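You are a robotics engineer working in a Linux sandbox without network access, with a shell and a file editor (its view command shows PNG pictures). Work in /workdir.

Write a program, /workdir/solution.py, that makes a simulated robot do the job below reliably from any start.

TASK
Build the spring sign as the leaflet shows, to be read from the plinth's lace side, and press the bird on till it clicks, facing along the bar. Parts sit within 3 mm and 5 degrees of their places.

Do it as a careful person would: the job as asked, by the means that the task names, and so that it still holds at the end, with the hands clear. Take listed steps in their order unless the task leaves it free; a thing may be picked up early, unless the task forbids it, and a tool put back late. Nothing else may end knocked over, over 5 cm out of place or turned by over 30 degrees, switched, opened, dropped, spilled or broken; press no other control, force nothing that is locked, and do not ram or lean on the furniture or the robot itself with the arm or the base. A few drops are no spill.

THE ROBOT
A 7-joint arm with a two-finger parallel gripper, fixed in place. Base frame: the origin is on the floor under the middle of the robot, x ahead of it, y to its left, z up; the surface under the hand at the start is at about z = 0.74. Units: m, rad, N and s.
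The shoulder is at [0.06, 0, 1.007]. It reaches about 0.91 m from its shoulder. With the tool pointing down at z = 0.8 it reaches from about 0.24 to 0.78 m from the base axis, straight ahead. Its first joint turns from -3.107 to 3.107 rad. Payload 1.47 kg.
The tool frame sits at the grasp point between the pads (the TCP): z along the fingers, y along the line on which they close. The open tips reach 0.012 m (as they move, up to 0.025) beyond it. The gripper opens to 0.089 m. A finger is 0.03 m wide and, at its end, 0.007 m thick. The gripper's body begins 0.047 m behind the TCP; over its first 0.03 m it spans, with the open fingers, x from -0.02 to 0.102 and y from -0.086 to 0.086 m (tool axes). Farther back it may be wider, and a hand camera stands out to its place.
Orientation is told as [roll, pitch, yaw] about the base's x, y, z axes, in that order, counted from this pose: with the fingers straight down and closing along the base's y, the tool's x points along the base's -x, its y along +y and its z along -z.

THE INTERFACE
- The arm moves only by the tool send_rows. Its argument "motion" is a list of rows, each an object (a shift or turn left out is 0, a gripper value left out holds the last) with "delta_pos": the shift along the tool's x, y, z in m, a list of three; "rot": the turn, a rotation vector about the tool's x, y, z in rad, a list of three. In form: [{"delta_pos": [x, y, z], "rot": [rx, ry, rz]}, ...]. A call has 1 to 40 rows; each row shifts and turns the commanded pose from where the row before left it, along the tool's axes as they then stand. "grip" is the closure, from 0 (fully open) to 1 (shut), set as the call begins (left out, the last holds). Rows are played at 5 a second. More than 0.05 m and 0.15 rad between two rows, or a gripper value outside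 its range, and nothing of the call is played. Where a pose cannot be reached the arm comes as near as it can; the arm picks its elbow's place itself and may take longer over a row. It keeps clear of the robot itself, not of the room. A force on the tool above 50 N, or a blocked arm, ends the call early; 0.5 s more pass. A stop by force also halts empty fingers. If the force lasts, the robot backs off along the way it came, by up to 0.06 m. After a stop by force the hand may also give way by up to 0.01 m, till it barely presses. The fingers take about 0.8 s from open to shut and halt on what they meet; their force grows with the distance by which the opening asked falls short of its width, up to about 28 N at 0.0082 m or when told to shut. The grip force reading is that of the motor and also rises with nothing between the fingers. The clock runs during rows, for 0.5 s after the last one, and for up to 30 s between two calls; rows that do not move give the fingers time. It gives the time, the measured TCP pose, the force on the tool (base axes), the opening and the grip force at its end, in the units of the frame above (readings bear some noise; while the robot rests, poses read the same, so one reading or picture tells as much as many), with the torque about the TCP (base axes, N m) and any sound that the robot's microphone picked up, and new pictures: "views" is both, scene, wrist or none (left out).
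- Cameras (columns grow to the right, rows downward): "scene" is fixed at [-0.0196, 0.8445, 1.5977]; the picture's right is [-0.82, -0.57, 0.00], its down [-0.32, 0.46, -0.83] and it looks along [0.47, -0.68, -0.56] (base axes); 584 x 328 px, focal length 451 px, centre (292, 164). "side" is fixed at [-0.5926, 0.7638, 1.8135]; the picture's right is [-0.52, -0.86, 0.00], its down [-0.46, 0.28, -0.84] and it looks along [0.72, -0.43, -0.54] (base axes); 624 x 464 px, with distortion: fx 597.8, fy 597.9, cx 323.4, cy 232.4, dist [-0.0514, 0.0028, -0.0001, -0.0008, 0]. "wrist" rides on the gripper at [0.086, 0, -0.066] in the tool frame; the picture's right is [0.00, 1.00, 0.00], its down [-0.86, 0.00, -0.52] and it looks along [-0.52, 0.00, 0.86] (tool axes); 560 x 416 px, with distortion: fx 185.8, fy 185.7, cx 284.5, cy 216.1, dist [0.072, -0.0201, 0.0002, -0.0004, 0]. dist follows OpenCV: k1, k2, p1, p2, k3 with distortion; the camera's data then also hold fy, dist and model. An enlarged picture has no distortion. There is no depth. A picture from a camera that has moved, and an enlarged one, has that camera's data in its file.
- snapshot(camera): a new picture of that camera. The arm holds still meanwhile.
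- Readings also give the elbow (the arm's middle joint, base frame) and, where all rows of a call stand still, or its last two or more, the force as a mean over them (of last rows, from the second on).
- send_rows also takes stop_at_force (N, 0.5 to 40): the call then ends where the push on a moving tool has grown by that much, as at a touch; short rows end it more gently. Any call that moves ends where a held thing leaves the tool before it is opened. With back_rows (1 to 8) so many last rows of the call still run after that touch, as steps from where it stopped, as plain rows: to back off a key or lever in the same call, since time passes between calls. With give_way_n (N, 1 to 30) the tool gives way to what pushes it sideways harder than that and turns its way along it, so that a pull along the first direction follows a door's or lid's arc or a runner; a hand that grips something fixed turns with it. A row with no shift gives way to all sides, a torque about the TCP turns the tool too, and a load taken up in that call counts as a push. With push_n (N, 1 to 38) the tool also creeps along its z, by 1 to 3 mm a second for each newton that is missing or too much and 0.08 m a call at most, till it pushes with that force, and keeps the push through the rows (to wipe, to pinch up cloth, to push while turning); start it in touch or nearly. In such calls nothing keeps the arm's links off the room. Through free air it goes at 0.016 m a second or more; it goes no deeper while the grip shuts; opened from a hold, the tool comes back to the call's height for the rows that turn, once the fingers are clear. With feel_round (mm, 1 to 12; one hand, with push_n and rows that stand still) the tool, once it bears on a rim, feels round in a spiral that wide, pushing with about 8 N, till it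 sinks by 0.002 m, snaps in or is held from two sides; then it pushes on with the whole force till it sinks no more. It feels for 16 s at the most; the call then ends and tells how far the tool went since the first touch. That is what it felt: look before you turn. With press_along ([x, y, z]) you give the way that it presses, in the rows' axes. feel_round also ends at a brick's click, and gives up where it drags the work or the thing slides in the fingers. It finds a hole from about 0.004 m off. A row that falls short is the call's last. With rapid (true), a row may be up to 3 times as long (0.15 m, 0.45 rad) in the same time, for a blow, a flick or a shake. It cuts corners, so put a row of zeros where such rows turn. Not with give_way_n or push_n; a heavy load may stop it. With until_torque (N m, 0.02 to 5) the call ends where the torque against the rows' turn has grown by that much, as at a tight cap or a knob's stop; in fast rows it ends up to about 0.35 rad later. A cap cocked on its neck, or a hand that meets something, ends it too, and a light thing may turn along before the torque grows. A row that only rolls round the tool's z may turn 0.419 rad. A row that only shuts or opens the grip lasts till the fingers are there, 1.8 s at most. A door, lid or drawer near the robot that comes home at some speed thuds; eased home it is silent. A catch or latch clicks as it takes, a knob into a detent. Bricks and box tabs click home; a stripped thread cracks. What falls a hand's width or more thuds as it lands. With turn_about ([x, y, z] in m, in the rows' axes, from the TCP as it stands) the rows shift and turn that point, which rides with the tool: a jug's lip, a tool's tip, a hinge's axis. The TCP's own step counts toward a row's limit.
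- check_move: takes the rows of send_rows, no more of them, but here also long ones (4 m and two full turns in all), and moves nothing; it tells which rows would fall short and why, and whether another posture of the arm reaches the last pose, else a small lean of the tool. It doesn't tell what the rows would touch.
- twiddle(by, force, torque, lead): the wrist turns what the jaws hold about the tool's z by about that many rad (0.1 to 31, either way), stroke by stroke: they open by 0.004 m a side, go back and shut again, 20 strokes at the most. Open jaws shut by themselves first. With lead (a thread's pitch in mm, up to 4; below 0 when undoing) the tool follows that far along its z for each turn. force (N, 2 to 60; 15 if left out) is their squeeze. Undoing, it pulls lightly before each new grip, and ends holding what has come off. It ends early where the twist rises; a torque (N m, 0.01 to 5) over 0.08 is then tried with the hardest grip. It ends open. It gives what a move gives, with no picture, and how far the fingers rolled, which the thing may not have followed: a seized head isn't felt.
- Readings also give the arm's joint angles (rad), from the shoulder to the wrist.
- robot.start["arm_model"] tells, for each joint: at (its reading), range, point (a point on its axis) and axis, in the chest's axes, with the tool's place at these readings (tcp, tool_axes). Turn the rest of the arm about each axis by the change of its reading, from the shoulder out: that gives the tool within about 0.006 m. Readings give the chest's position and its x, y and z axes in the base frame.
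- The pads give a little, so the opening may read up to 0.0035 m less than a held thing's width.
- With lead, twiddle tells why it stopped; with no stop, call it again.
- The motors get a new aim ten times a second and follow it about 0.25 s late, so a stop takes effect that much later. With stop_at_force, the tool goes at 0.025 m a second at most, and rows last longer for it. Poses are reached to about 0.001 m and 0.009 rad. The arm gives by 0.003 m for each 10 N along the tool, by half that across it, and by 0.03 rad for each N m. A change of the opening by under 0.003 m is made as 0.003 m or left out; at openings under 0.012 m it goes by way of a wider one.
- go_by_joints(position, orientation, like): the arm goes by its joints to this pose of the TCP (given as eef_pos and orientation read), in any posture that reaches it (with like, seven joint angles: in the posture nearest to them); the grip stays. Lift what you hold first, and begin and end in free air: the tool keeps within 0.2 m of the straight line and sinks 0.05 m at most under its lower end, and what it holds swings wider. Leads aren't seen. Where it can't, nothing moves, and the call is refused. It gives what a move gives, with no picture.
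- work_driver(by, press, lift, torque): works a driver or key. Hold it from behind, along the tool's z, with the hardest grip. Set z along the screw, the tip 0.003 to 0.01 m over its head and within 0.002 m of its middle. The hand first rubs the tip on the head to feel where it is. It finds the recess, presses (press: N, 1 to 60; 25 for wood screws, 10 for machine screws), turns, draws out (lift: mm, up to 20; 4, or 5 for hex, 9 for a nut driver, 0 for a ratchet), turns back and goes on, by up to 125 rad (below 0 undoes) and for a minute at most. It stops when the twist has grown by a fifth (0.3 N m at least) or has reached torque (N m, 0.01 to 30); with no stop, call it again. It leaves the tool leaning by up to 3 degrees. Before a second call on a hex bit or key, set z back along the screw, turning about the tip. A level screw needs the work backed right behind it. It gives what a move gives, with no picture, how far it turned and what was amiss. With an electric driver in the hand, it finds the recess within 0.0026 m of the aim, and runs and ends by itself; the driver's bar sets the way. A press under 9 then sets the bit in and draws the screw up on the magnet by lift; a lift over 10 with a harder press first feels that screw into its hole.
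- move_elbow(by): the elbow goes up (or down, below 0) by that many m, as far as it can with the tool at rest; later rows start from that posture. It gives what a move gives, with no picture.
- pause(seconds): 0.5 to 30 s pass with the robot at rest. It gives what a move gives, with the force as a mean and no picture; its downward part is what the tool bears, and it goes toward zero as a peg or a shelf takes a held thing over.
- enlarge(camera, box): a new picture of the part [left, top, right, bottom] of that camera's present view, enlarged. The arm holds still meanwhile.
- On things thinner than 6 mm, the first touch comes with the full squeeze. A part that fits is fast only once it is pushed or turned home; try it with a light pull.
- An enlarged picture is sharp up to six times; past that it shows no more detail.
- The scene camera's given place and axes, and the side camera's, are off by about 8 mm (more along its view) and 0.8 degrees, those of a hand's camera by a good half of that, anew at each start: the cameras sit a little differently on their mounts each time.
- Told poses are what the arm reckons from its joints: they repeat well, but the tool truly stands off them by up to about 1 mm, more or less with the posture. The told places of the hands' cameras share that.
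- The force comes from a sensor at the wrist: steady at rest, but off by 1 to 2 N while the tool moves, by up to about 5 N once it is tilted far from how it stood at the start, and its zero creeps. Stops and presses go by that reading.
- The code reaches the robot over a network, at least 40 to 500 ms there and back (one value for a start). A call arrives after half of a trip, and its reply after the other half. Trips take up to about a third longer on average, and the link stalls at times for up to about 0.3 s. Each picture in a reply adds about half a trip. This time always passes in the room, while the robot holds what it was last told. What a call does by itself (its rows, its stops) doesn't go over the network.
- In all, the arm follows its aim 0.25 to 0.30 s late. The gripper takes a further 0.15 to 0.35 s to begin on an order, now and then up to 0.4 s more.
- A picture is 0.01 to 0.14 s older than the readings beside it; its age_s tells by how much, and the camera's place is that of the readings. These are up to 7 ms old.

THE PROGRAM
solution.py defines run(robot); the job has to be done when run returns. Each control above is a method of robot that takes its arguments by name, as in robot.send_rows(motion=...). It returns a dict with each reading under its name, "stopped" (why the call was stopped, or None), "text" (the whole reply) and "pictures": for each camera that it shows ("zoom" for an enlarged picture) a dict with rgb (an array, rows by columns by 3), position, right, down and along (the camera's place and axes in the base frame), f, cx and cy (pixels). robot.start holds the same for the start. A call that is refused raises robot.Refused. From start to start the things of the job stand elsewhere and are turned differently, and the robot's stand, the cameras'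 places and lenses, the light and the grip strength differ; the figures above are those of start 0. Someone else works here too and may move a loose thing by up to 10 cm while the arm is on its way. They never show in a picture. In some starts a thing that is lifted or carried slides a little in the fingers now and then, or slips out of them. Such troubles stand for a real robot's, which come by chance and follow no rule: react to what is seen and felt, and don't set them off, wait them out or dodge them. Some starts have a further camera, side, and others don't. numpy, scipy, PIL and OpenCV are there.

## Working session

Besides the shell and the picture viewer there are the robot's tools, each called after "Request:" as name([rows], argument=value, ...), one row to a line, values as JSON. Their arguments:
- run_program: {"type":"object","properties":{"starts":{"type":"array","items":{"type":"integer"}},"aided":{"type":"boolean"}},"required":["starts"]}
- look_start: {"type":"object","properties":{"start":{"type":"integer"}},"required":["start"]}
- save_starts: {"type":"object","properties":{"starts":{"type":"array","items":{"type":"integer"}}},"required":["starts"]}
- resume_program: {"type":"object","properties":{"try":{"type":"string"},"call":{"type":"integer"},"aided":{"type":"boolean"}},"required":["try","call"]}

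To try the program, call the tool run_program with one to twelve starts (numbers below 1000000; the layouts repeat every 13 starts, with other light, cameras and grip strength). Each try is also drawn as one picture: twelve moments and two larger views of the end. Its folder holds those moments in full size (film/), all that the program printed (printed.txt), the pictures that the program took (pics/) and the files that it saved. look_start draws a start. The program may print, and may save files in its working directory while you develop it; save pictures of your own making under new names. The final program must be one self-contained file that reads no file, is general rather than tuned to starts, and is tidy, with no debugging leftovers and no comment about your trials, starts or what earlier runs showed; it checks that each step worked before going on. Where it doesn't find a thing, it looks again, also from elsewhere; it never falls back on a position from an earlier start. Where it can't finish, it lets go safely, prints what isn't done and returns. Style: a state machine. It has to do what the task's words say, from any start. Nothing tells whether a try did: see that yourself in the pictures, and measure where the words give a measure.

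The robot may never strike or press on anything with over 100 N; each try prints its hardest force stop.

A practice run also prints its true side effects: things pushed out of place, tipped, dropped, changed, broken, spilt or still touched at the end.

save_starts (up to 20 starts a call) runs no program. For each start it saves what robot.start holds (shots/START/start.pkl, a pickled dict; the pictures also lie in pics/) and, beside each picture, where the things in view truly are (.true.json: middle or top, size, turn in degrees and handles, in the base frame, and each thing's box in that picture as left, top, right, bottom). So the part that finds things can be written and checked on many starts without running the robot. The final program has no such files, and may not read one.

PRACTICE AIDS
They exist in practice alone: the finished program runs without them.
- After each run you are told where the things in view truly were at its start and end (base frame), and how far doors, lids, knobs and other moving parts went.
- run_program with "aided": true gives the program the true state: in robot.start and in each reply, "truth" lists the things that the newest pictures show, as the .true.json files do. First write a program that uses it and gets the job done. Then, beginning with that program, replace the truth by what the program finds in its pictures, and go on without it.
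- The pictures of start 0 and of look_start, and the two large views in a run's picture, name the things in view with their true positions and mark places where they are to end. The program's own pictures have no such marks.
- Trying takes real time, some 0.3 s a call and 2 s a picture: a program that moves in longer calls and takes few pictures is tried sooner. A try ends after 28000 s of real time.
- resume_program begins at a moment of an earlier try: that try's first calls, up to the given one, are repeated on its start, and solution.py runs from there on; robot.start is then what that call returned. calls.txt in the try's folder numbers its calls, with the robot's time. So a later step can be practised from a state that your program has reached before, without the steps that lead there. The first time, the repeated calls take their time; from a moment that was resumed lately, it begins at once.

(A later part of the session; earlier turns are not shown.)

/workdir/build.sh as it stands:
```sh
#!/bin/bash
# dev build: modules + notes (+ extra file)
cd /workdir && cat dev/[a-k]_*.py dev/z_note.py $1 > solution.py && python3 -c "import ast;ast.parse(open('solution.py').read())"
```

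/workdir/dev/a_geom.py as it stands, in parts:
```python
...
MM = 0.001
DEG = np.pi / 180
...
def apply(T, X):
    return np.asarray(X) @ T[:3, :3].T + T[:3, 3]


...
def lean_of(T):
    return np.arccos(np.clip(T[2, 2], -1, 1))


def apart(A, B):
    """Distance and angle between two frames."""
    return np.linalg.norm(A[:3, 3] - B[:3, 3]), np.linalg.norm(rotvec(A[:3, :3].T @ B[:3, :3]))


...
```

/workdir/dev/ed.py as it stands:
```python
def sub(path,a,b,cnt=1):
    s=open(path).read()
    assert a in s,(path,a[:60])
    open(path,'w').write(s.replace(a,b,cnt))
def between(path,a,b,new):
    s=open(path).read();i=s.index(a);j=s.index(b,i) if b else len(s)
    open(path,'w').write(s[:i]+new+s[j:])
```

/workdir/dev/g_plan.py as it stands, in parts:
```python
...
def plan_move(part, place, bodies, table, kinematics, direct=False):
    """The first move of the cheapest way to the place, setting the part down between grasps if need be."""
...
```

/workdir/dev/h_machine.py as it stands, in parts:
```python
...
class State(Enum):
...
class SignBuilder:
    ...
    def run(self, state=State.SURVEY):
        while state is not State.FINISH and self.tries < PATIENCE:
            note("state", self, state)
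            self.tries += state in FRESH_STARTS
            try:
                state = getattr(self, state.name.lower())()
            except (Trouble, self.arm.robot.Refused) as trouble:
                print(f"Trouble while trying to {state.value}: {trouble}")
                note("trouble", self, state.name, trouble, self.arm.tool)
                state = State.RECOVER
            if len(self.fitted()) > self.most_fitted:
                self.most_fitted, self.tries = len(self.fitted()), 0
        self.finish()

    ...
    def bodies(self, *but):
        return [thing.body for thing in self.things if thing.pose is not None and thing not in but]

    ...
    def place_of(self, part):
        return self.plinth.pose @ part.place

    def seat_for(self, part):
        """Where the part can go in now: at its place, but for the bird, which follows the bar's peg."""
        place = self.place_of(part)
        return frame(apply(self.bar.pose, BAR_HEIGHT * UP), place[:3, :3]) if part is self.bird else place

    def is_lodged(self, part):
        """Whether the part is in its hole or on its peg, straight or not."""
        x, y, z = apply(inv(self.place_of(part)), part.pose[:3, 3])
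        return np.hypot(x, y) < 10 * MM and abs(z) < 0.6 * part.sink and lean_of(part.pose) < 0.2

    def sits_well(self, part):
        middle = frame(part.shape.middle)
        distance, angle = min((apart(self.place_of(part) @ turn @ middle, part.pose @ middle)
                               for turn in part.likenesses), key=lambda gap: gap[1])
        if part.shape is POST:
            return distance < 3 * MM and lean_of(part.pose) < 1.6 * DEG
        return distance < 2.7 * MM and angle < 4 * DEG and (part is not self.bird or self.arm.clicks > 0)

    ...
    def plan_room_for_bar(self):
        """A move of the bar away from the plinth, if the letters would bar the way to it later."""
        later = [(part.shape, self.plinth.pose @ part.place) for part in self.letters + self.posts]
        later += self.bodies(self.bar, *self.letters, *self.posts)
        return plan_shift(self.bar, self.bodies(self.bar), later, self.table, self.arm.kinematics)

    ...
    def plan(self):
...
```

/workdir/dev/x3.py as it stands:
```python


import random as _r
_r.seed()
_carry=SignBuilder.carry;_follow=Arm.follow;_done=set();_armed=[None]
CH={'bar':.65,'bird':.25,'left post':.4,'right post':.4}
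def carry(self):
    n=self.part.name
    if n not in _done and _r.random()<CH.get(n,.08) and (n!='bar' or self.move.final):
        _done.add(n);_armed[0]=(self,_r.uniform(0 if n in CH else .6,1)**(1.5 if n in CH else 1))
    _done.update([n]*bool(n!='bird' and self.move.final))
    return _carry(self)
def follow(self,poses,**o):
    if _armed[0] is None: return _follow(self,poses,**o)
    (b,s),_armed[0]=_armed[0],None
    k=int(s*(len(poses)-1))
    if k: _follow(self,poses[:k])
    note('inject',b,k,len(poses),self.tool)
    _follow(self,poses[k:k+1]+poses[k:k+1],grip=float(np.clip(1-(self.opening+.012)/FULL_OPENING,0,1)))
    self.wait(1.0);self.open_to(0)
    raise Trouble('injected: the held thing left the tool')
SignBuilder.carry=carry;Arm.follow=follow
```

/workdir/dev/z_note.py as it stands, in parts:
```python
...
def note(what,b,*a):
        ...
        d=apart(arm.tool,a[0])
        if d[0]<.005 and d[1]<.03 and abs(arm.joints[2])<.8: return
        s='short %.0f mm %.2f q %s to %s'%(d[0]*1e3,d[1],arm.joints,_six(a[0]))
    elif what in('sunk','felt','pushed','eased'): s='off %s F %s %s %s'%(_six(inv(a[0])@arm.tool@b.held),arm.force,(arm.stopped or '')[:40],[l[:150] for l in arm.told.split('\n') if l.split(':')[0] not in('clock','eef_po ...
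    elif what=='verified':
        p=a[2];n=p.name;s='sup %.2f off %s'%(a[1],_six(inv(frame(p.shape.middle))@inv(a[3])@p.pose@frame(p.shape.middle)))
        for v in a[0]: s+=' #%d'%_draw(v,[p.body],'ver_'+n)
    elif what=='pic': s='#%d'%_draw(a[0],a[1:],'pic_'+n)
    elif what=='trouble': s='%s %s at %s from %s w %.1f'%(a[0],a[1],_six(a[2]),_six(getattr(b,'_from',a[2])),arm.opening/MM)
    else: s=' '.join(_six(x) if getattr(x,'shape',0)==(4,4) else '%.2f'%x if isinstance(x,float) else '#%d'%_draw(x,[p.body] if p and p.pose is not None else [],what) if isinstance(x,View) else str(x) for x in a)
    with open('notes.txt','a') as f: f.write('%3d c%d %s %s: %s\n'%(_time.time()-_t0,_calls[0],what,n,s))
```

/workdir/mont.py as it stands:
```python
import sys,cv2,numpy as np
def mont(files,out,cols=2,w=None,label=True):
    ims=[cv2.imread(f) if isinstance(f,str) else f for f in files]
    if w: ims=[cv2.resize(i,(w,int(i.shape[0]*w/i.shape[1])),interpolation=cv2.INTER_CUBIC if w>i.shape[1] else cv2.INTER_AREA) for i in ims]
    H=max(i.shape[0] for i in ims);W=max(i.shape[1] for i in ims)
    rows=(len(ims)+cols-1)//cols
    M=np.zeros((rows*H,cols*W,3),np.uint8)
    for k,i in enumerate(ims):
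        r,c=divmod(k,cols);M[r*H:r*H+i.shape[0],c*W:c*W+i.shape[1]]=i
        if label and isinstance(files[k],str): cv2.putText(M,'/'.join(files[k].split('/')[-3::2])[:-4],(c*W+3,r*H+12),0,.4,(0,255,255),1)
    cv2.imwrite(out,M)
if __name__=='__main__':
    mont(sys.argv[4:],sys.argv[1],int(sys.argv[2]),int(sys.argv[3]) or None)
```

```bash
cd /workdir && cat > /tmp/e.py <<'E'
exec(open('dev/ed.py').read())
between('dev/h_machine.py','    def sits_well','    # ---- looking','''    def sits_well(self, part):
        """Whether the part is straight and fully home.  Slots and holes leave no play, so there the sides count less."""
        place = min((self.place_of(part) @ turn for turn in part.likenesses), key=lambda T: apart(T, part.pose)[1])
        off = apply(part.pose, part.shape.middle) - apply(place, part.shape.middle)
        straight = lean_of(part.pose) < 1.6 * DEG if part in self.posts else apart(place, part.pose)[1] < 4 * DEG
        if part in self.letters + self.posts:
            return straight and np.hypot(*off[:2]) < 5 * MM and off[2] < 2.5 * MM
        return straight and np.linalg.norm(off) < 2.7 * MM and (part is self.bar or self.arm.clicks > 0)

''')
between('dev/h_machine.py','    def plan(self)','    def drag','''    def plan(self):
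        part, lodged = self.part, self.is_lodged(self.part)
        if part is self.bar and not self.bar_has_room:
            self.move = self.plan_room_for_bar()
            self.bar_has_room = self.move is None
            note("planned", self)
            return State.APPROACH if self.move else State.CHOOSE
        self.move = plan_move(part, self.seat_for(part), self.bodies(part), self.table, self.arm.kinematics, lodged)
        note("planned", self)
        return State.APPROACH if self.move else State.VERIFY if lodged else State.DRAG

''')
E
python3 /tmp/e.py; grep -n "def lean_of" -A4 dev/a_geom.py; ./nt 021 40 'planned|inject|located' 150 | tail -12; python3 mkresume.py 021 40 359 PLAN "b.stock_taken=True; b.tries=0; b.parts[:]=b.parts[:8]; b.inspected=b.parts[:8]; globals()['PATIENCE']=6"
```

```text
82:def lean_of(T):
83-    return np.arccos(np.clip(T[2, 2], -1, 1))
84-
85-
86-def apart(A, B):
654 c460 located right post: lead 0.55 (566.3 167.5 745.6 | -72.0 67.5 71.9) #77 #78
655 c460 planned right post: none
683 c474 located right post: lead 0.54 (566.5 167.4 745.5 | -72.0 67.5 72.0) #79 #80
684 c474 planned right post: none
713 c488 located right post: lead 0.56 (566.4 167.3 745.5 | -72.0 67.5 72.0) #81 #82
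714 c488 planned right post: none
737 c502 located right post: lead 0.55 (566.4 167.5 745.6 | -72.0 67.5 72.0) #83 #84
738 c502 planned right post: none
762 c518 located right post: lead 0.57 (558.7 287.2 745.5 | 66.6 71.0 -66.6) #85 #86
764 c518 planned right post: none
789 c532 located right post: lead 0.58 (558.5 287.0 745.5 | 66.5 71.0 -66.5) #87 #88
791 c532 planned right post: none
PLAN
```

Request:
resume_program(try="021_start40", call=359)

```text
start 40: the program ran to its end; ended at 810 s after 76 calls; force stops 0; side effects: none; picture: runs/026_start40/film.png
truly, at the start (base frame, m): pink letter middle [0.506, -0.208, 0.782], turned -110.0 degrees; yellow letter middle [0.424, 0.042, 0.782], turned -44.0 degrees; teal letter middle [0.608, -0.35, 0.782], turned 102.0 degrees; wooden tulip middle [0.568, 0.366, 0.783], turned 129.0 degrees; purple letter middle [0.721, -0.316, 0.782], turned -111.0 degrees; blue letter middle [0.551, 0.139, 0.782], turned 9.0 degrees; sign post middle [0.523, 0.265, 0.806], turned -96.0 degrees; sign post middle [0.518, 0.216, 0.806], turned -96.0 degrees; hello bar middle [0.747, -0.071, 0.762], turned -85.0 degrees; wooden bird middle [0.529, -0.416, 0.749], turned 50.0 degrees; post holder middle [0.521, 0.241, 0.752], turned -96.0 degrees; sign plinth middle [0.637, -0.066, 0.756], turned -79.0 degrees
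truly, at the end (base frame, m): pink letter middle [0.613, 0.051, 0.798], turned -79.0 degrees; yellow letter middle [0.622, 0.004, 0.798], turned -79.0 degrees; teal letter middle [0.632, -0.043, 0.798], turned -79.0 degrees; wooden tulip middle [0.64, -0.09, 0.799], turned -79.0 degrees; purple letter middle [0.65, -0.138, 0.798], turned -79.0 degrees; blue letter middle [0.658, -0.185, 0.798], turned -79.0 degrees; sign post middle [0.606, 0.087, 0.816], turned 101.0 degrees; sign post middle [0.442, 0.078, 0.746], turned 0.0 degrees; hello bar middle [0.747, -0.071, 0.762], turned -85.0 degrees; wooden bird middle [0.529, -0.416, 0.749], turned 50.0 degrees; sign plinth middle [0.636, -0.067, 0.756], turned -79.0 degrees; post holder middle [0.521, 0.241, 0.752], turned -96.0 degrees
Trouble while trying to take the part and lift it: stopped in row 5: the held thing left the tool
Not done: right post.
```

```bash
cd /workdir && ./nt 026 40 . 200
```

```text
193 c360 planned right post: none
196 c360 drag right post: (568.4 221.9 777.9 | 59.5 157.8 -2.7) [ 48.3 -12.9   0. ]
202 c364 touched right post: (-1.2 0.2 -0.3 | -0.2 0 0.2) [0.  0.2 0.8]
202 c365 touched right post: (-1.4 0.3 0 | -0.2 0 0.3) [-0.7 -0.5  5.1]
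    wiped [584.9 216.4 775.5] F [0.2 0.2 1.2]
    wiped [601.  212.7 768.3] F [0.  0.1 0.4]
    wiped [616.7 209.4 766.7] F [-3.3  1.2  6.5]
204 c368 dragged right post: (47.1 -11.8 -11.4 | 0 0 0) [-3.3  1.2  6.5] 
209 c374 located right post: lead 0.73 (572.7 166.4 745.6 | -72.0 67.5 71.9) #1 #2
209 c374 planned right post: w12 final False cost 8.3 tilt 19>20 end (440.0 140.0 745.5 | 69.3 69.3 -69.3)
211 c377 hover right post: sup 0.95 like 0.82 d (-0.4 0 0.1 | -0.1 0 0) #3
214 c385 closed right post: w 11.6 err (0.4 -0.4 -0.2 | -0.1 -0.5 -0.1) F [-0.7  0.1  0.7] q [-0.1  0.5  0.4  2.   0.2  0.6 -1.6]
216 c388 hold right post: sup 0.91 w 11.6 d (0 -0.1 0.1 | -0.1 0 0) #4
219 c391 hold right post: sup 0.89 w 11.6 d (0 0 0 | 0 0 0) #5
220 c394 sunk right post: off (-0.1 0.6 0 | 0 0 -0.1) F [-0.7  0.1  1.2] touch10 
225 c401 located right post: lead 0.79 (440.8 139.9 745.5 | 69.3 69.2 -69.4) #6 #7
226 c401 planned right post: w12 final True cost 2.3 tilt 59>29 end (665.2 -221.9 756.3 | -0.2 0.1 55.8)
228 c405 hover right post: sup 0.85 like 0.87 d (-0.3 -0.1 -0.2 | 0.1 0 0) #8
230 c410 closed right post: w 11.6 err (0 0 0.2 | -0.3 -0.3 0) F [-0.9  0.7  0.7] q [-0.5  0.5  0.1  2.3  1.   1.2 -2.7]
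231 c411 trouble right post: GRIP stopped in row 5: the held thing left the tool at (440.5 22.1 808.7 | -91.4 -90.8 -52.5) from (444.9 45.3 882.5 | -105.5 145.5 0.1) w 0
238 c425 base right post: 0.85 (0 -0.5 0.2 | 0 0 0)
248 c432 unwound right post: [-0.  -0.7  0.   2.6 -0.   0.7  0. ]
250 c434 located right post: lead 0.71 (442.3 17.9 745.5 | -69.5 69.1 69.6) #9 #10
250 c434 planned right post: w12 final True cost 2.3 tilt 60>29 end (664.8 -222.1 756.5 | -0.2 0.1 55.9)
```

View /workdir/runs/026_start40/film.png

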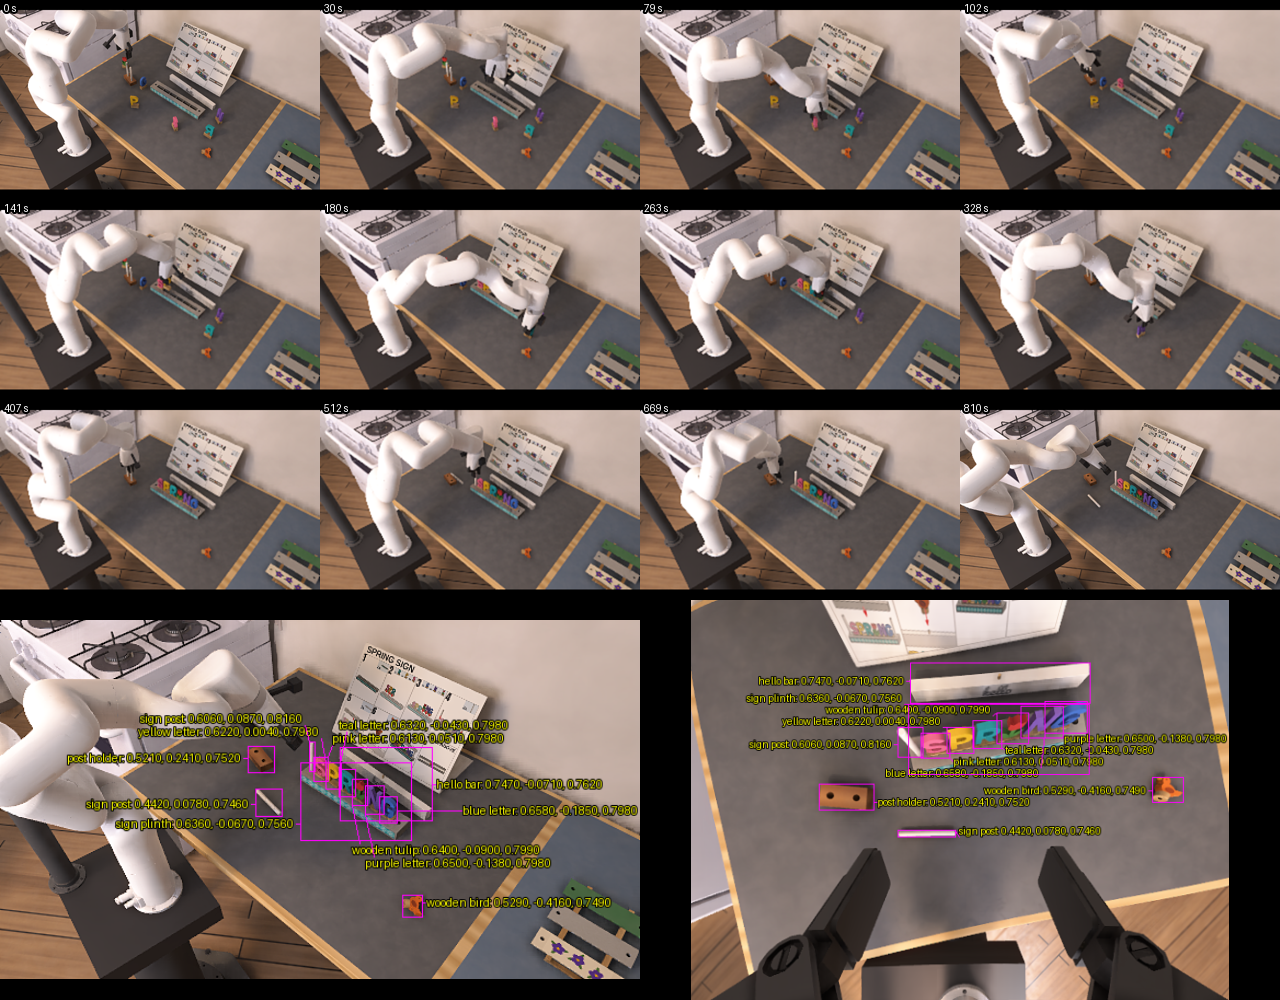

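```bash
cd /workdir && ./nt 021 40 'trouble|inject' 150 | head -12;  ./nt 021 40 'hold' 150 | awk '{printf "%s ", $0; print ""}' | cut -c1-90 | head -24; python3 mkresume.py 026 40 434 PLAN "b.stock_taken=True; b.tries=0; b.parts[:]=b.parts[:8]; b.inspected=b.parts[:8]; globals()['PATIENCE']=6"
```

```text
302 c236 inject left post: 5 12 (546.8 171.9 983.4 | 127.2 -127.2 0.4)
303 c239 trouble left post: CARRY injected: the held thing left the tool at (562.3 150.7 984.6 | 130.1 -124.3 0.6) from (518.0 214.5 908.9 | 121.2 -13
100 c39 hold S: sup 0.98 w 11.9 d (-0.1 0.2 0 | -0.2 0 0.1) #4 
104 c41 hold S: sup 0.97 w 11.9 d (0.2 -0.1 -0.1 | 0 -0.2 0.3) #5 
127 c70 hold P: sup 0.99 w 11.9 d (-0.3 0.4 0.4 | 0.2 0.3 0.3) #11 
130 c72 hold P: sup 0.99 w 11.9 d (0 -0.1 0 | -0.1 0 0) #12 
148 c98 hold R: sup 0.99 w 11.9 d (-0.2 0.1 0.3 | 0.4 0.1 0.2) #18 
154 c101 hold R: sup 1.00 w 11.9 d (-1.2 -0.3 -0.6 | -0.2 1.4 -0.1) #19 
188 c124 hold tulip: sup 0.73 w 12.2 d (-0.1 0.1 0.3 | 0 0.1 0.1) #25 
201 c126 hold tulip: sup 0.80 w 12.2 d (-0.1 0.2 0 | 0.1 0.1 0.1) #26 
250 c159 hold N: sup 0.96 w 42.2 d (0.2 -0.2 -0.4 | 0 0 0) #32 
252 c161 hold N: sup 0.98 w 42.2 d (0 -0.1 -0.1 | 0 0 0) #33 
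263 c181 hold N: sup 0.99 w 11.9 d (-0.1 -1.7 -6.7 | -1.1 0.1 -0.1) #37 
266 c183 hold N: sup 0.95 w 11.9 d (-0.1 0 -0.2 | 0.2 0.1 0.1) #38 
283 c207 hold G: sup 0.99 w 11.9 d (-0.3 -1.0 0.3 | -0.6 0.5 -0.1) #44 
287 c209 hold G: sup 0.98 w 11.9 d (0.1 -0.1 0 | -0.1 0 0) #45 
301 c235 hold left post: sup 0.94 w 11.9 d (0.4 0.1 0 | 0.2 -0.2 0) #51 
362 c286 hold left post: sup 0.89 w 11.9 d (0.4 -0.4 -0.3 | -0.2 -0.2 0) #57 
367 c289 hold left post: sup 0.88 w 11.9 d (-0.1 -0.2 -0.1 | -0.1 0.1 0) #58 
PLAN
```

Request:
resume_program(try="026_start40", call=434)

```text
start 40: the program ran to its end; ended at 910 s after 54 calls; force stops 0; side effects: none; picture: runs/027_start40/film.png
truly, at the start (base frame, m): pink letter middle [0.506, -0.208, 0.782], turned -110.0 degrees; yellow letter middle [0.424, 0.042, 0.782], turned -44.0 degrees; teal letter middle [0.608, -0.35, 0.782], turned 102.0 degrees; wooden tulip middle [0.568, 0.366, 0.783], turned 129.0 degrees; purple letter middle [0.721, -0.316, 0.782], turned -111.0 degrees; blue letter middle [0.551, 0.139, 0.782], turned 9.0 degrees; sign post middle [0.523, 0.265, 0.806], turned -96.0 degrees; sign post middle [0.518, 0.216, 0.806], turned -96.0 degrees; hello bar middle [0.747, -0.071, 0.762], turned -85.0 degrees; wooden bird middle [0.529, -0.416, 0.749], turned 50.0 degrees; post holder middle [0.521, 0.241, 0.752], turned -96.0 degrees; sign plinth middle [0.637, -0.066, 0.756], turned -79.0 degrees
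truly, at the end (base frame, m): pink letter middle [0.613, 0.051, 0.798], turned -79.0 degrees; yellow letter middle [0.622, 0.004, 0.798], turned -79.0 degrees; teal letter middle [0.632, -0.043, 0.798], turned -79.0 degrees; wooden tulip middle [0.64, -0.09, 0.799], turned -79.0 degrees; purple letter middle [0.65, -0.138, 0.798], turned -79.0 degrees; blue letter middle [0.658, -0.185, 0.798], turned -79.0 degrees; sign post middle [0.606, 0.087, 0.816], turned 101.0 degrees; sign post middle [0.665, -0.221, 0.816], turned -69.0 degrees; hello bar middle [0.747, -0.071, 0.762], turned -85.0 degrees; wooden bird middle [0.529, -0.416, 0.749], turned 50.0 degrees; sign plinth middle [0.636, -0.067, 0.756], turned -79.0 degrees; post holder middle [0.521, 0.241, 0.752], turned -96.0 degrees
Trouble while trying to go over the part and see that it is still there: the right post isn't where it was
The sign is built.
```

```bash
cd /workdir && ./nt 027 40 . 200; python3 mont.py v/a.jpg 3 420 runs/027_start40/d00[1-9]*.jpg
```

```text
 44 c435 planned right post: w12 final True cost 2.3 tilt 60>29 end (664.8 -222.1 756.5 | -0.2 0.1 55.9)
 47 c438 hover right post: sup 0.10 like 0.10 d (-0.1 -0.6 -0.1 | 1.2 0 0) #1
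 47 c438 trouble right post: APPROACH the right post isn't where it was at (441.9 19.1 827.7 | -90.2 -90.9 -52.4) from (418.4 14.5 870.7 | -60.9 -134.5 -18.9) w 88.7
 55 c451 base right post: 0.87 (0.1 0.2 -0.3 | 0 0 0)
 65 c458 unwound right post: [-0.  -0.7  0.   2.6  0.   0.6 -0. ]
 67 c460 located right post: lead 0.77 (438.9 27.6 745.5 | 69.4 69.2 -69.4) #2 #3
 67 c460 planned right post: w12 final True cost 2.4 tilt 60>29 end (665.0 -222.2 756.3 | -0.2 0.1 55.9)
 69 c464 hover right post: sup 0.84 like 0.83 d (-0.7 -0.1 0.1 | 0.1 0 0) #4
 71 c469 closed right post: w 11.6 err (0.5 -0.3 0 | 0 0.1 -0.1) F [ 1.1  0.3 -0.8] q [ 0.2  0.6  0.3  2.2 -1.   1.4  2.8]
 73 c472 hold right post: sup 0.98 w 11.6 d (0.1 -0.4 0.2 | -0.3 -0.8 0) #5
 78 c475 hold right post: sup 0.95 w 11.6 d (6.3 0 -0.3 | 0 -3.4 0) #6
 78 c475 base right post: 0.81 (-0.4 0.8 -0.4 | 0 0.1 -0.3)
 79 c478 lined right post: off (-0.3 0 -0.4 | 0 -0.2 0.1)
 80 c479 sunk right post: off (0.1 -0.6 0.1 | 0 -0.2 -0.3) F [-0.1  0.2  0.9] touch9  
 84 c486 base right post: 0.74 (-0.2 -0.5 -0.6 | 0 0 0.2)
 84 c486 verified right post: sup 0.87 off (-0.1 -0.7 0.7 | -0.1 0 0) #7 #8
```

View /workdir/v/a.jpg

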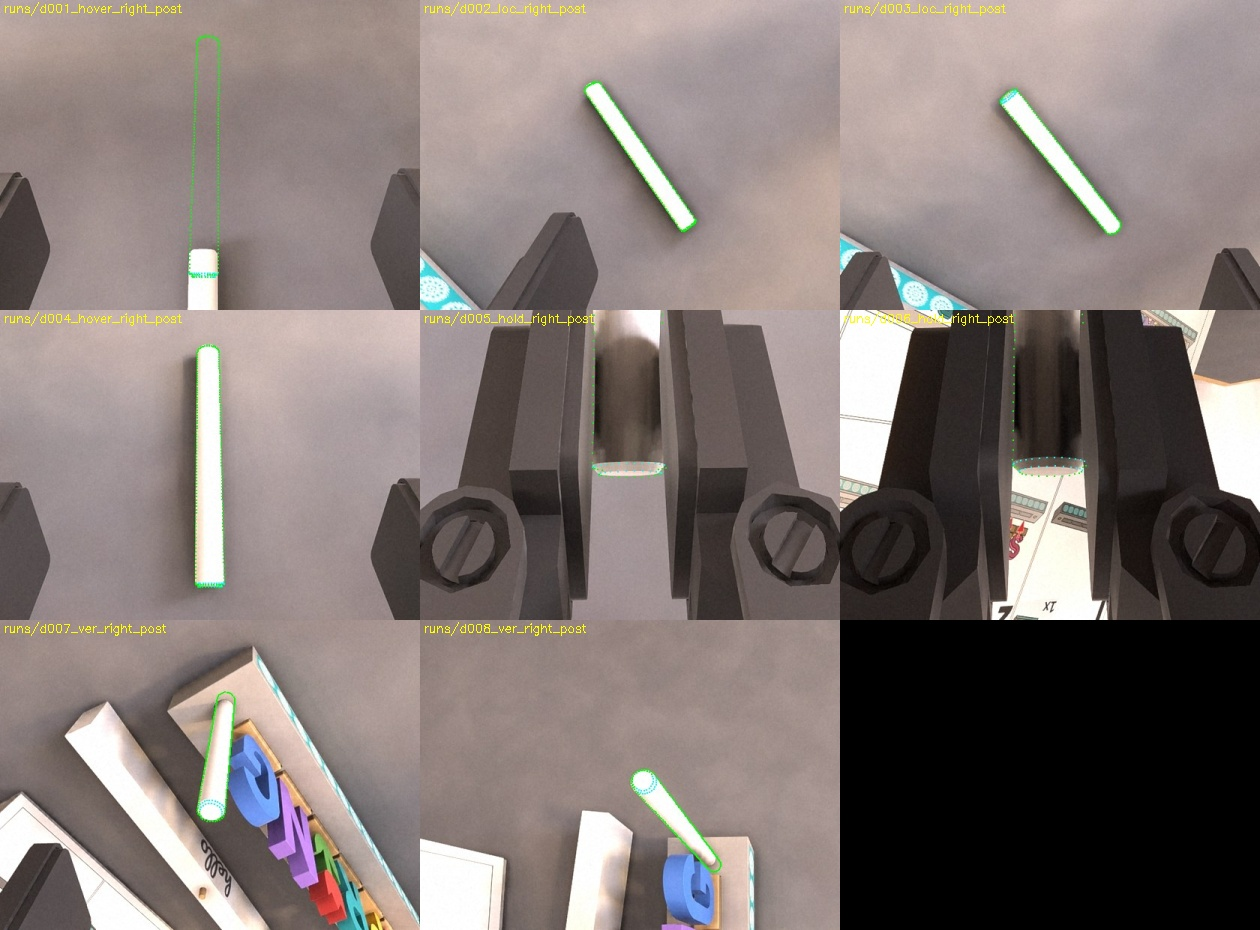

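```bash
cd /workdir && cat > /tmp/e.py <<'E'
exec(open('dev/ed.py').read())
sub('dev/h_machine.py','''            except (Trouble, self.arm.robot.Refused) as trouble:
''','''            except Exception as trouble:    # whatever went wrong, the hand must end safe
''')
sub('dev/z_note.py','''    elif what=='trouble': s=''','''    elif what=='trouble' and not isinstance(a[1],Trouble):
        import traceback;s='CRASH '+traceback.format_exc()
    elif what=='trouble': s=''')
E
python3 /tmp/e.py; ./build.sh dev/x3.py
```

```text
(no output)
```

Request:
run_program(starts=[48,49,50,51,52,53,54,55])

```text
start 48: the program ran to its end; ended at 1080 s after 555 calls; force stops 0; side effects: sg post1 on the floor; picture: runs/028_start48/film.png
truly, at the start (base frame, m): pink letter middle [0.696, -0.269, 0.782], turned -128.0 degrees; yellow letter middle [0.451, 0.385, 0.782], turned 77.0 degrees; teal letter middle [0.58, -0.182, 0.782], turned 88.0 degrees; wooden tulip middle [0.353, 0.199, 0.783], turned 132.0 degrees; purple letter middle [0.626, -0.347, 0.782], turned -82.0 degrees; blue letter middle [0.568, 0.285, 0.782], turned -56.0 degrees; sign post middle [0.702, 0.262, 0.806], turned -89.0 degrees; sign post middle [0.702, 0.212, 0.806], turned -89.0 degrees; hello bar middle [0.716, -0.028, 0.762], turned -75.0 degrees; wooden bird middle [0.468, -0.321, 0.749], turned 66.0 degrees; sign plinth middle [0.637, 0.005, 0.756], turned -79.0 degrees
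truly, at the end (base frame, m): pink letter middle [0.614, 0.122, 0.798], turned -79.0 degrees; yellow letter middle [0.623, 0.075, 0.798], turned -79.0 degrees; teal letter middle [0.633, 0.028, 0.798], turned -79.0 degrees; wooden tulip middle [0.642, -0.018, 0.799], turned -79.0 degrees; purple letter middle [0.651, -0.066, 0.798], turned -79.0 degrees; blue letter middle [0.661, -0.113, 0.798], turned -79.0 degrees; sign post middle [0.702, 0.262, 0.806], turned -89.0 degrees; sign post middle [0.672, 0.98, 0.006], turned -71.0 degrees; hello bar middle [0.726, -0.025, 0.762], turned -74.0 degrees; wooden bird middle [0.468, -0.321, 0.749], turned 66.0 degrees; sign plinth middle [0.637, 0.005, 0.756], turned -79.0 degrees; post holder middle [0.702, 0.237, 0.752], turned -89.0 degrees
Trouble while trying to bring the part over where it is to go: injected: the held thing left the tool
Trouble while trying to bring the part over where it is to go: injected: the held thing left the tool
Trouble while trying to draw a part that can't be grasped into the open: the left post is out of the hand's reach
Trouble while trying to draw a part that can't be grasped into the open: the left post is out of the hand's reach
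Not done: left post, right post, bar, bird.

start 49: the program ran to its end; ended at 882 s after 477 calls; force stops 0; side effects: none; picture: runs/028_start49/film.png
truly, at the start (base frame, m): pink letter middle [0.651, -0.282, 0.782], turned 79.0 degrees; yellow letter middle [0.599, 0.35, 0.782], turned -151.0 degrees; teal letter middle [0.661, -0.406, 0.782], turned 21.0 degrees; wooden tulip middle [0.445, 0.112, 0.783], turned 50.0 degrees; purple letter middle [0.45, -0.256, 0.782], turned -15.0 degrees; blue letter middle [0.543, 0.208, 0.782], turned -90.0 degrees; sign post middle [0.697, 0.304, 0.806], turned -78.0 degrees; sign post middle [0.707, 0.255, 0.806], turned -78.0 degrees; hello bar middle [0.755, 0.028, 0.762], turned -79.0 degrees; wooden bird middle [0.46, -0.098, 0.749], turned -96.0 degrees; sign plinth middle [0.637, 0.005, 0.756], turned -79.0 degrees
truly, at the end (base frame, m): pink letter middle [0.615, 0.123, 0.798], turned -79.0 degrees; yellow letter middle [0.623, 0.075, 0.798], turned -79.0 degrees; teal letter middle [0.633, 0.028, 0.798], turned -79.0 degrees; wooden tulip middle [0.642, -0.019, 0.799], turned 101.0 degrees; purple letter middle [0.651, -0.066, 0.798], turned -79.0 degrees; blue letter middle [0.66, -0.113, 0.798], turned -79.0 degrees; sign post middle [0.667, -0.149, 0.816], turned 157.0 degrees; sign post middle [0.607, 0.159, 0.816], turned -5.0 degrees; hello bar middle [0.691, 0.04, 0.751], turned -78.0 degrees; wooden bird middle [0.46, -0.098, 0.749], turned -96.0 degrees; sign plinth middle [0.637, 0.005, 0.756], turned -79.0 degrees
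Trouble while trying to bring the part over where it is to go: injected: the held thing left the tool
Trouble while trying to draw a part that can't be grasped into the open: too many indices for array: array is 1-dimensional, but 3 were indexed
Trouble while trying to draw a part that can't be grasped into the open: too many indices for array: array is 1-dimensional, but 3 were indexed
Trouble while trying to draw a part that can't be grasped into the open: too many indices for array: array is 1-dimensional, but 3 were indexed
Trouble while trying to draw a part that can't be grasped into the open: too many indices for array: array is 1-dimensional, but 3 were indexed
Trouble while trying to draw a part that can't be grasped into the open: too many indices for array: array is 1-dimensional, but 3 were indexed
Trouble while trying to draw a part that can't be grasped into the open: too many indices for array: array is 1-dimensional, but 3 were indexed
Trouble while trying to draw a part that can't be grasped into the open: too many indices for array: array is 1-dimensional, but 3 were indexed
Trouble while trying to draw a part that can't be grasped into the open: too many indices for array: array is 1-dimensional, but 3 were indexed
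Trouble while trying to draw a part that can't be grasped into the open: too many indices for array: array is 1-dimensional, but 3 were indexed
Not done: bar, bird.

start 50: the program ran to its end; ended at 1381 s after 663 calls; force stops 0; side effects: none; picture: runs/028_start50/film.png
truly, at the start (base frame, m): pink letter middle [0.615, -0.313, 0.782], turned -73.0 degrees; yellow letter middle [0.469, 0.066, 0.782], turned -107.0 degrees; teal letter middle [0.576, -0.485, 0.782], turned -151.0 degrees; wooden tulip middle [0.481, 0.168, 0.783], turned -151.0 degrees; purple letter middle [0.465, -0.365, 0.782], turned 50.0 degrees; blue letter middle [0.605, 0.339, 0.782], turned 53.0 degrees; sign post middle [0.786, 0.244, 0.806], turned -44.0 degrees; sign post middle [0.822, 0.209, 0.806], turned -44.0 degrees; hello bar middle [0.715, -0.086, 0.762], turned -87.0 degrees; wooden bird middle [0.617, -0.421, 0.749], turned -51.0 degrees; sign plinth middle [0.637, -0.066, 0.756], turned -79.0 degrees
truly, at the end (base frame, m): pink letter middle [0.615, 0.051, 0.798], turned -79.0 degrees; yellow letter middle [0.624, 0.005, 0.798], turned -79.0 degrees; teal letter middle [0.633, -0.042, 0.798], turned -79.0 degrees; wooden tulip middle [0.642, -0.089, 0.799], turned 101.0 degrees; purple letter middle [0.651, -0.137, 0.798], turned -79.0 degrees; blue letter middle [0.661, -0.184, 0.798], turned -79.0 degrees; sign post middle [0.607, 0.088, 0.816], turned -115.0 degrees; sign post middle [0.668, -0.22, 0.816], turned 96.0 degrees; hello bar middle [0.638, -0.066, 0.884], turned 101.0 degrees; wooden bird middle [0.638, -0.065, 0.92], turned -79.0 degrees; sign plinth middle [0.637, -0.066, 0.756], turned -79.0 degrees
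Trouble while trying to bring the part over where it is to go: injected: the held thing left the tool
Trouble while trying to line the part up over its place: the plinth isn't where it was
Trouble while trying to bring the part over where it is to go: injected: the held thing left the tool
Trouble while trying to bring the part over where it is to go: injected: the held thing left the tool
The sign is built.

start 51: the program ran to its end; ended at 1635 s after 651 calls; force stops 0; side effects: none; picture: runs/028_start51/film.png
truly, at the start (base frame, m): pink letter middle [0.516, -0.262, 0.782], turned -110.0 degrees; yellow letter middle [0.654, 0.429, 0.782], turned 43.0 degrees; teal letter middle [0.599, -0.376, 0.782], turned 53.0 degrees; wooden tulip middle [0.468, 0.159, 0.783], turned -81.0 degrees; purple letter middle [0.587, -0.197, 0.782], turned 75.0 degrees; blue letter middle [0.426, 0.365, 0.782], turned -175.0 degrees; sign post middle [0.57, 0.348, 0.806], turned -67.0 degrees; sign post middle [0.589, 0.302, 0.806], turned -67.0 degrees; hello bar middle [0.694, 0.019, 0.762], turned -77.0 degrees; wooden bird middle [0.746, -0.341, 0.749], turned 20.0 degrees; sign plinth middle [0.637, 0.005, 0.756], turned -79.0 degrees
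truly, at the end (base frame, m): pink letter middle [0.615, 0.123, 0.798], turned -79.0 degrees; yellow letter middle [0.623, 0.076, 0.798], turned -79.0 degrees; teal letter middle [0.633, 0.028, 0.798], turned -79.0 degrees; wooden tulip middle [0.649, -0.062, 0.784], turned -37.0 degrees; purple letter middle [0.587, -0.197, 0.782], turned 75.0 degrees; blue letter middle [0.426, 0.365, 0.782], turned -175.0 degrees; sign post middle [0.57, 0.348, 0.806], turned -67.0 degrees; sign post middle [0.589, 0.302, 0.806], turned -67.0 degrees; hello bar middle [0.722, 0.027, 0.762], turned -77.0 degrees; wooden bird middle [0.746, -0.341, 0.749], turned 20.0 degrees; sign plinth middle [0.637, 0.005, 0.756], turned -79.0 degrees
Trouble while trying to bring the part over where it is to go: injected: the held thing left the tool
Trouble while trying to go over the part and see that it is still there: the bar isn't where it was
Trouble while trying to go over the part and see that it is still there: the bar isn't where it was
Trouble while trying to bring the part over where it is to go: injected: the held thing left the tool
Not done: tulip, N, G, left post, right post, bar, bird.

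start 52: the program ran to its end; ended at 1415 s after 645 calls; force stops 0; side effects: none; picture: runs/028_start52/film.png
truly, at the start (base frame, m): pink letter middle [0.819, -0.216, 0.782], turned 98.0 degrees; yellow letter middle [0.482, 0.239, 0.782], turned 58.0 degrees; teal letter middle [0.64, -0.251, 0.782], turned -117.0 degrees; wooden tulip middle [0.376, 0.057, 0.783], turned -104.0 degrees; purple letter middle [0.603, -0.372, 0.782], turned -102.0 degrees; blue letter middle [0.553, 0.27, 0.782], turned 149.0 degrees; sign post middle [0.647, 0.361, 0.806], turned -83.0 degrees; sign post middle [0.653, 0.312, 0.806], turned -83.0 degrees; hello bar middle [0.707, 0.036, 0.762], turned -83.0 degrees; wooden bird middle [0.748, -0.291, 0.749], turned -129.0 degrees; sign plinth middle [0.637, 0.005, 0.756], turned -79.0 degrees
truly, at the end (base frame, m): pink letter middle [0.614, 0.122, 0.798], turned -79.0 degrees; yellow letter middle [0.624, 0.075, 0.798], turned -80.0 degrees; teal letter middle [0.633, 0.028, 0.798], turned -79.0 degrees; wooden tulip middle [0.642, -0.019, 0.799], turned 101.0 degrees; purple letter middle [0.651, -0.066, 0.798], turned -79.0 degrees; blue letter middle [0.66, -0.113, 0.798], turned -79.0 degrees; sign post middle [0.676, 0.132, 0.746], turned 8.0 degrees; sign post middle [0.608, 0.159, 0.816], turned -86.0 degrees; hello bar middle [0.707, 0.036, 0.762], turned -83.0 degrees; wooden bird middle [0.748, -0.291, 0.749], turned -129.0 degrees; sign plinth middle [0.637, 0.005, 0.756], turned -79.0 degrees
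Trouble while trying to bring the part over where it is to go: injected: the held thing left the tool
Trouble while trying to bring the part over where it is to go: injected: the held thing left the tool
Not done: right post, bar, bird.

start 53: the program ran to its end; ended at 2113 s after 905 calls; force stops 0; side effects: none; picture: runs/028_start53/film.png
truly, at the start (base frame, m): pink letter middle [0.506, -0.209, 0.782], turned -110.0 degrees; yellow letter middle [0.424, 0.042, 0.782], turned -44.0 degrees; teal letter middle [0.608, -0.35, 0.782], turned 102.0 degrees; wooden tulip middle [0.568, 0.366, 0.783], turned 129.0 degrees; purple letter middle [0.72, -0.317, 0.782], turned -111.0 degrees; blue letter middle [0.552, 0.139, 0.782], turned 9.0 degrees; sign post middle [0.523, 0.265, 0.806], turned -96.0 degrees; sign post middle [0.518, 0.216, 0.806], turned -96.0 degrees; hello bar middle [0.747, -0.071, 0.762], turned -85.0 degrees; wooden bird middle [0.529, -0.417, 0.749], turned 50.0 degrees; sign plinth middle [0.637, -0.066, 0.756], turned -79.0 degrees
truly, at the end (base frame, m): pink letter middle [0.614, 0.051, 0.798], turned -80.0 degrees; yellow letter middle [0.623, 0.004, 0.798], turned -79.0 degrees; teal letter middle [0.632, -0.043, 0.798], turned -79.0 degrees; wooden tulip middle [0.64, -0.09, 0.799], turned 101.0 degrees; purple letter middle [0.649, -0.137, 0.798], turned -80.0 degrees; blue letter middle [0.658, -0.185, 0.798], turned -80.0 degrees; sign post middle [0.664, -0.221, 0.816], turned 21.0 degrees; sign post middle [0.607, 0.088, 0.816], turned -79.0 degrees; hello bar middle [0.635, -0.066, 0.884], turned -80.0 degrees; wooden bird middle [0.574, -0.375, 0.76], turned 167.0 degrees; sign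 plinth middle [0.636, -0.066, 0.756], turned -79.0 degrees; post holder middle [0.521, 0.24, 0.752], turned -96.0 degrees
Trouble while trying to take the part and lift it: stopped in row 6: the held thing left the tool
Trouble while trying to go over the part and see that it is still there: the bar isn't where it was
Trouble while trying to bring the part over where it is to go: injected: the held thing left the tool
Trouble while trying to bring the part over where it is to go: injected: the held thing left the tool
Trouble while trying to bring the part over where it is to go: injected: the held thing left the tool
Not done: bird.

start 54: the program ran to its end; ended at 2859 s after 1109 calls; force stops 0; side effects: none; picture: runs/028_start54/film.png
truly, at the start (base frame, m): pink letter middle [0.657, -0.207, 0.782], turned 3.0 degrees; yellow letter middle [0.558, 0.254, 0.782], turned -121.0 degrees; teal letter middle [0.543, -0.078, 0.782], turned 56.0 degrees; wooden tulip middle [0.495, 0.151, 0.783], turned 170.0 degrees; purple letter middle [0.809, -0.27, 0.782], turned -5.0 degrees; blue letter middle [0.451, 0.189, 0.782], turned 66.0 degrees; sign post middle [0.541, 0.377, 0.806], turned -44.0 degrees; sign post middle [0.577, 0.342, 0.806], turned -44.0 degrees; hello bar middle [0.73, 0.09, 0.762], turned -79.0 degrees; wooden bird middle [0.578, -0.155, 0.749], turned 67.0 degrees; sign plinth middle [0.673, 0.04, 0.756], turned -79.0 degrees
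truly, at the end (base frame, m): pink letter middle [0.65, 0.158, 0.798], turned -79.0 degrees; yellow letter middle [0.658, 0.111, 0.798], turned -79.0 degrees; teal letter middle [0.668, 0.063, 0.798], turned -79.0 degrees; wooden tulip middle [0.677, 0.016, 0.799], turned 101.0 degrees; purple letter middle [0.687, -0.031, 0.798], turned -79.0 degrees; blue letter middle [0.696, -0.078, 0.798], turned -79.0 degrees; sign post middle [0.643, 0.194, 0.816], turned -80.0 degrees; sign post middle [0.703, -0.114, 0.816], turned 100.0 degrees; hello bar middle [0.673, 0.039, 0.884], turned 101.0 degrees; wooden bird middle [0.528, -0.144, 0.76], turned 178.0 degrees; sign plinth middle [0.673, 0.04, 0.756], turned -79.0 degrees
Trouble while trying to bring the part over where it is to go: injected: the held thing left the tool
Trouble while trying to go over the part and see that it is still there: the bar isn't where it was
Trouble while trying to bring the part over where it is to go: injected: the held thing left the tool
Trouble while trying to bring the part over where it is to go: injected: the held thing left the tool
Not done: bird.

start 55: the program ran to its end; ended at 770 s after 446 calls; force stops 0; side effects: none; picture: runs/028_start55/film.png
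truly, at the start (base frame, m): pink letter middle [0.58, -0.269, 0.782], turned 137.0 degrees; yellow letter middle [0.502, 0.19, 0.782], turned 10.0 degrees; teal letter middle [0.721, -0.254, 0.782], turned 50.0 degrees; wooden tulip middle [0.642, 0.306, 0.783], turned -149.0 degrees; purple letter middle [0.636, -0.334, 0.782], turned -55.0 degrees; blue letter middle [0.466, 0.137, 0.782], turned 150.0 degrees; sign post middle [0.688, 0.361, 0.806], turned -52.0 degrees; sign post middle [0.719, 0.322, 0.806], turned -52.0 degrees; hello bar middle [0.755, 0.027, 0.762], turned -79.0 degrees; wooden bird middle [0.446, -0.183, 0.749], turned -165.0 degrees
truly, at the end (base frame, m): pink letter middle [0.613, 0.121, 0.798], turned -80.0 degrees; yellow letter middle [0.621, 0.074, 0.798], turned -80.0 degrees; teal letter middle [0.63, 0.027, 0.798], turned -80.0 degrees; wooden tulip middle [0.638, -0.02, 0.799], turned -80.0 degrees; purple letter middle [0.646, -0.068, 0.798], turned -80.0 degrees; blue letter middle [0.655, -0.115, 0.798], turned -80.0 degrees; sign post middle [0.606, 0.158, 0.816], turned -73.0 degrees; sign post middle [0.661, -0.151, 0.816], turned 176.0 degrees; hello bar middle [0.634, 0.004, 0.884], turned -80.0 degrees; wooden bird middle [0.634, 0.004, 0.92], turned -80.0 degrees; sign plinth middle [0.634, 0.003, 0.756], turned -80.0 degrees
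Trouble while trying to go over the part and see that it is still there: the bar isn't where it was
Trouble while trying to bring the part over where it is to go: injected: the held thing left the tool
The sign is built.
```

```bash
cd /workdir && python3 - <<'E'
from PIL import Image
ims=[Image.open(f'runs/028_start{s}/film.png').crop((690,600,1230,1000)) for s in (48,49,51,52,53,54)]
M=Image.new('RGB',(540*3,800))
for k,i in enumerate(ims): M.paste(i,(k%3*540,k//3*400))
M.save('v/a.jpg',quality=90)
E
for s in 48 49 51 52 53 54; do echo == $s; ./nt 028 $s 'inject|located|planned|drag' 140 | tail -5; done
```

```text
== 48
750 c451 located left post: lead 0.10 (823.4 154.5 746.2 | -1.1 90.0 1.1) #55 #56
750 c451 planned left post: none
782 c468 located left post: lead 0.00 (859.7 156.9 774.6 | -32.3 91.8 -27.6) #57 #58
788 c470 located left post: lead 0.00 None #59 #60
814 c485 located left post: lead 0.00 None #61 #62
== 49
662 c463 located bar: lead 0.53 (670.1 35.7 749.5 | 61.0 76.3 79.9) #77 #78
664 c463 planned bar: none
  File "solution.py", line 1913, in drag
    plan = plan_drag(part, self.bodies(part), self.table, arm.kinematics)
  File "solution.py", line 1505, in plan_drag
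== 51
1312 c634 planned tulip: none
1319 c634 drag tulip: (650.6 -65.9 828.6 | 138.5 -115.0 0) [-90.   0.   0.]
1327 c644 dragged tulip: (-90.6 -0.7 -37.4 | 0 0 0) [-0.5  0.2  0.4] 
1334 c650 located tulip: lead 0.41 (640.7 -19.4 781.8 | 72.8 -64.4 81.8) #92 #93
1337 c650 planned tulip: none
== 52
414 c263 planned left post: w12 final True cost 0.2 tilt 0>0 end (607.1 159.7 756.3 | 0.2 -0.1 -79.0)
437 c294 located right post: lead 1.00 (646.1 361.8 745.9 | -0.2 0 -82.5) #61 #62
438 c294 planned right post: w12 final True cost 0.2 tilt 4>4 end (666.8 -148.6 755.6 | -0.1 -0.2 100.9)
448 c306 inject right post: 12 41 (650.6 230.1 984.0 | -145.9 100.5 -2.1)
450 c309 trouble right post: CARRY injected: the held thing left the tool at (650.7 215.5 984.0 | -151.5 92.1 -2.9) from (644.8 360.3 908.9 
== 53
1378 c891 planned bird: none
1384 c891 drag bird: (564.6 -373.7 807.4 | 157.6 -86.9 0) [25.  0.  0.]
1389 c898 dragged bird: (24.2 0.3 -0.1 | 0 0 0) [-2.8  1.4  5.5] 
1396 c904 located bird: lead 0.25 (576.6 -375.8 781.9 | -19.9 -171.8 -0.8) #149 #150
1398 c904 planned bird: none
== 54
2078 c1094 planned bird: none
2084 c1094 drag bird: (520.9 -143.9 807.4 | 66.3 -167.4 0) [25.  0.  0.]
2090 c1101 dragged bird: (24.5 -0.3 -1.5 | 0 0 0) [-1.1 -0.8  2.7] 
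2099 c1108 located bird: lead 0.37 (530.5 -144.0 781.9 | -2.7 -173.0 0) #178 #179
2100 c1108 planned bird: none
```

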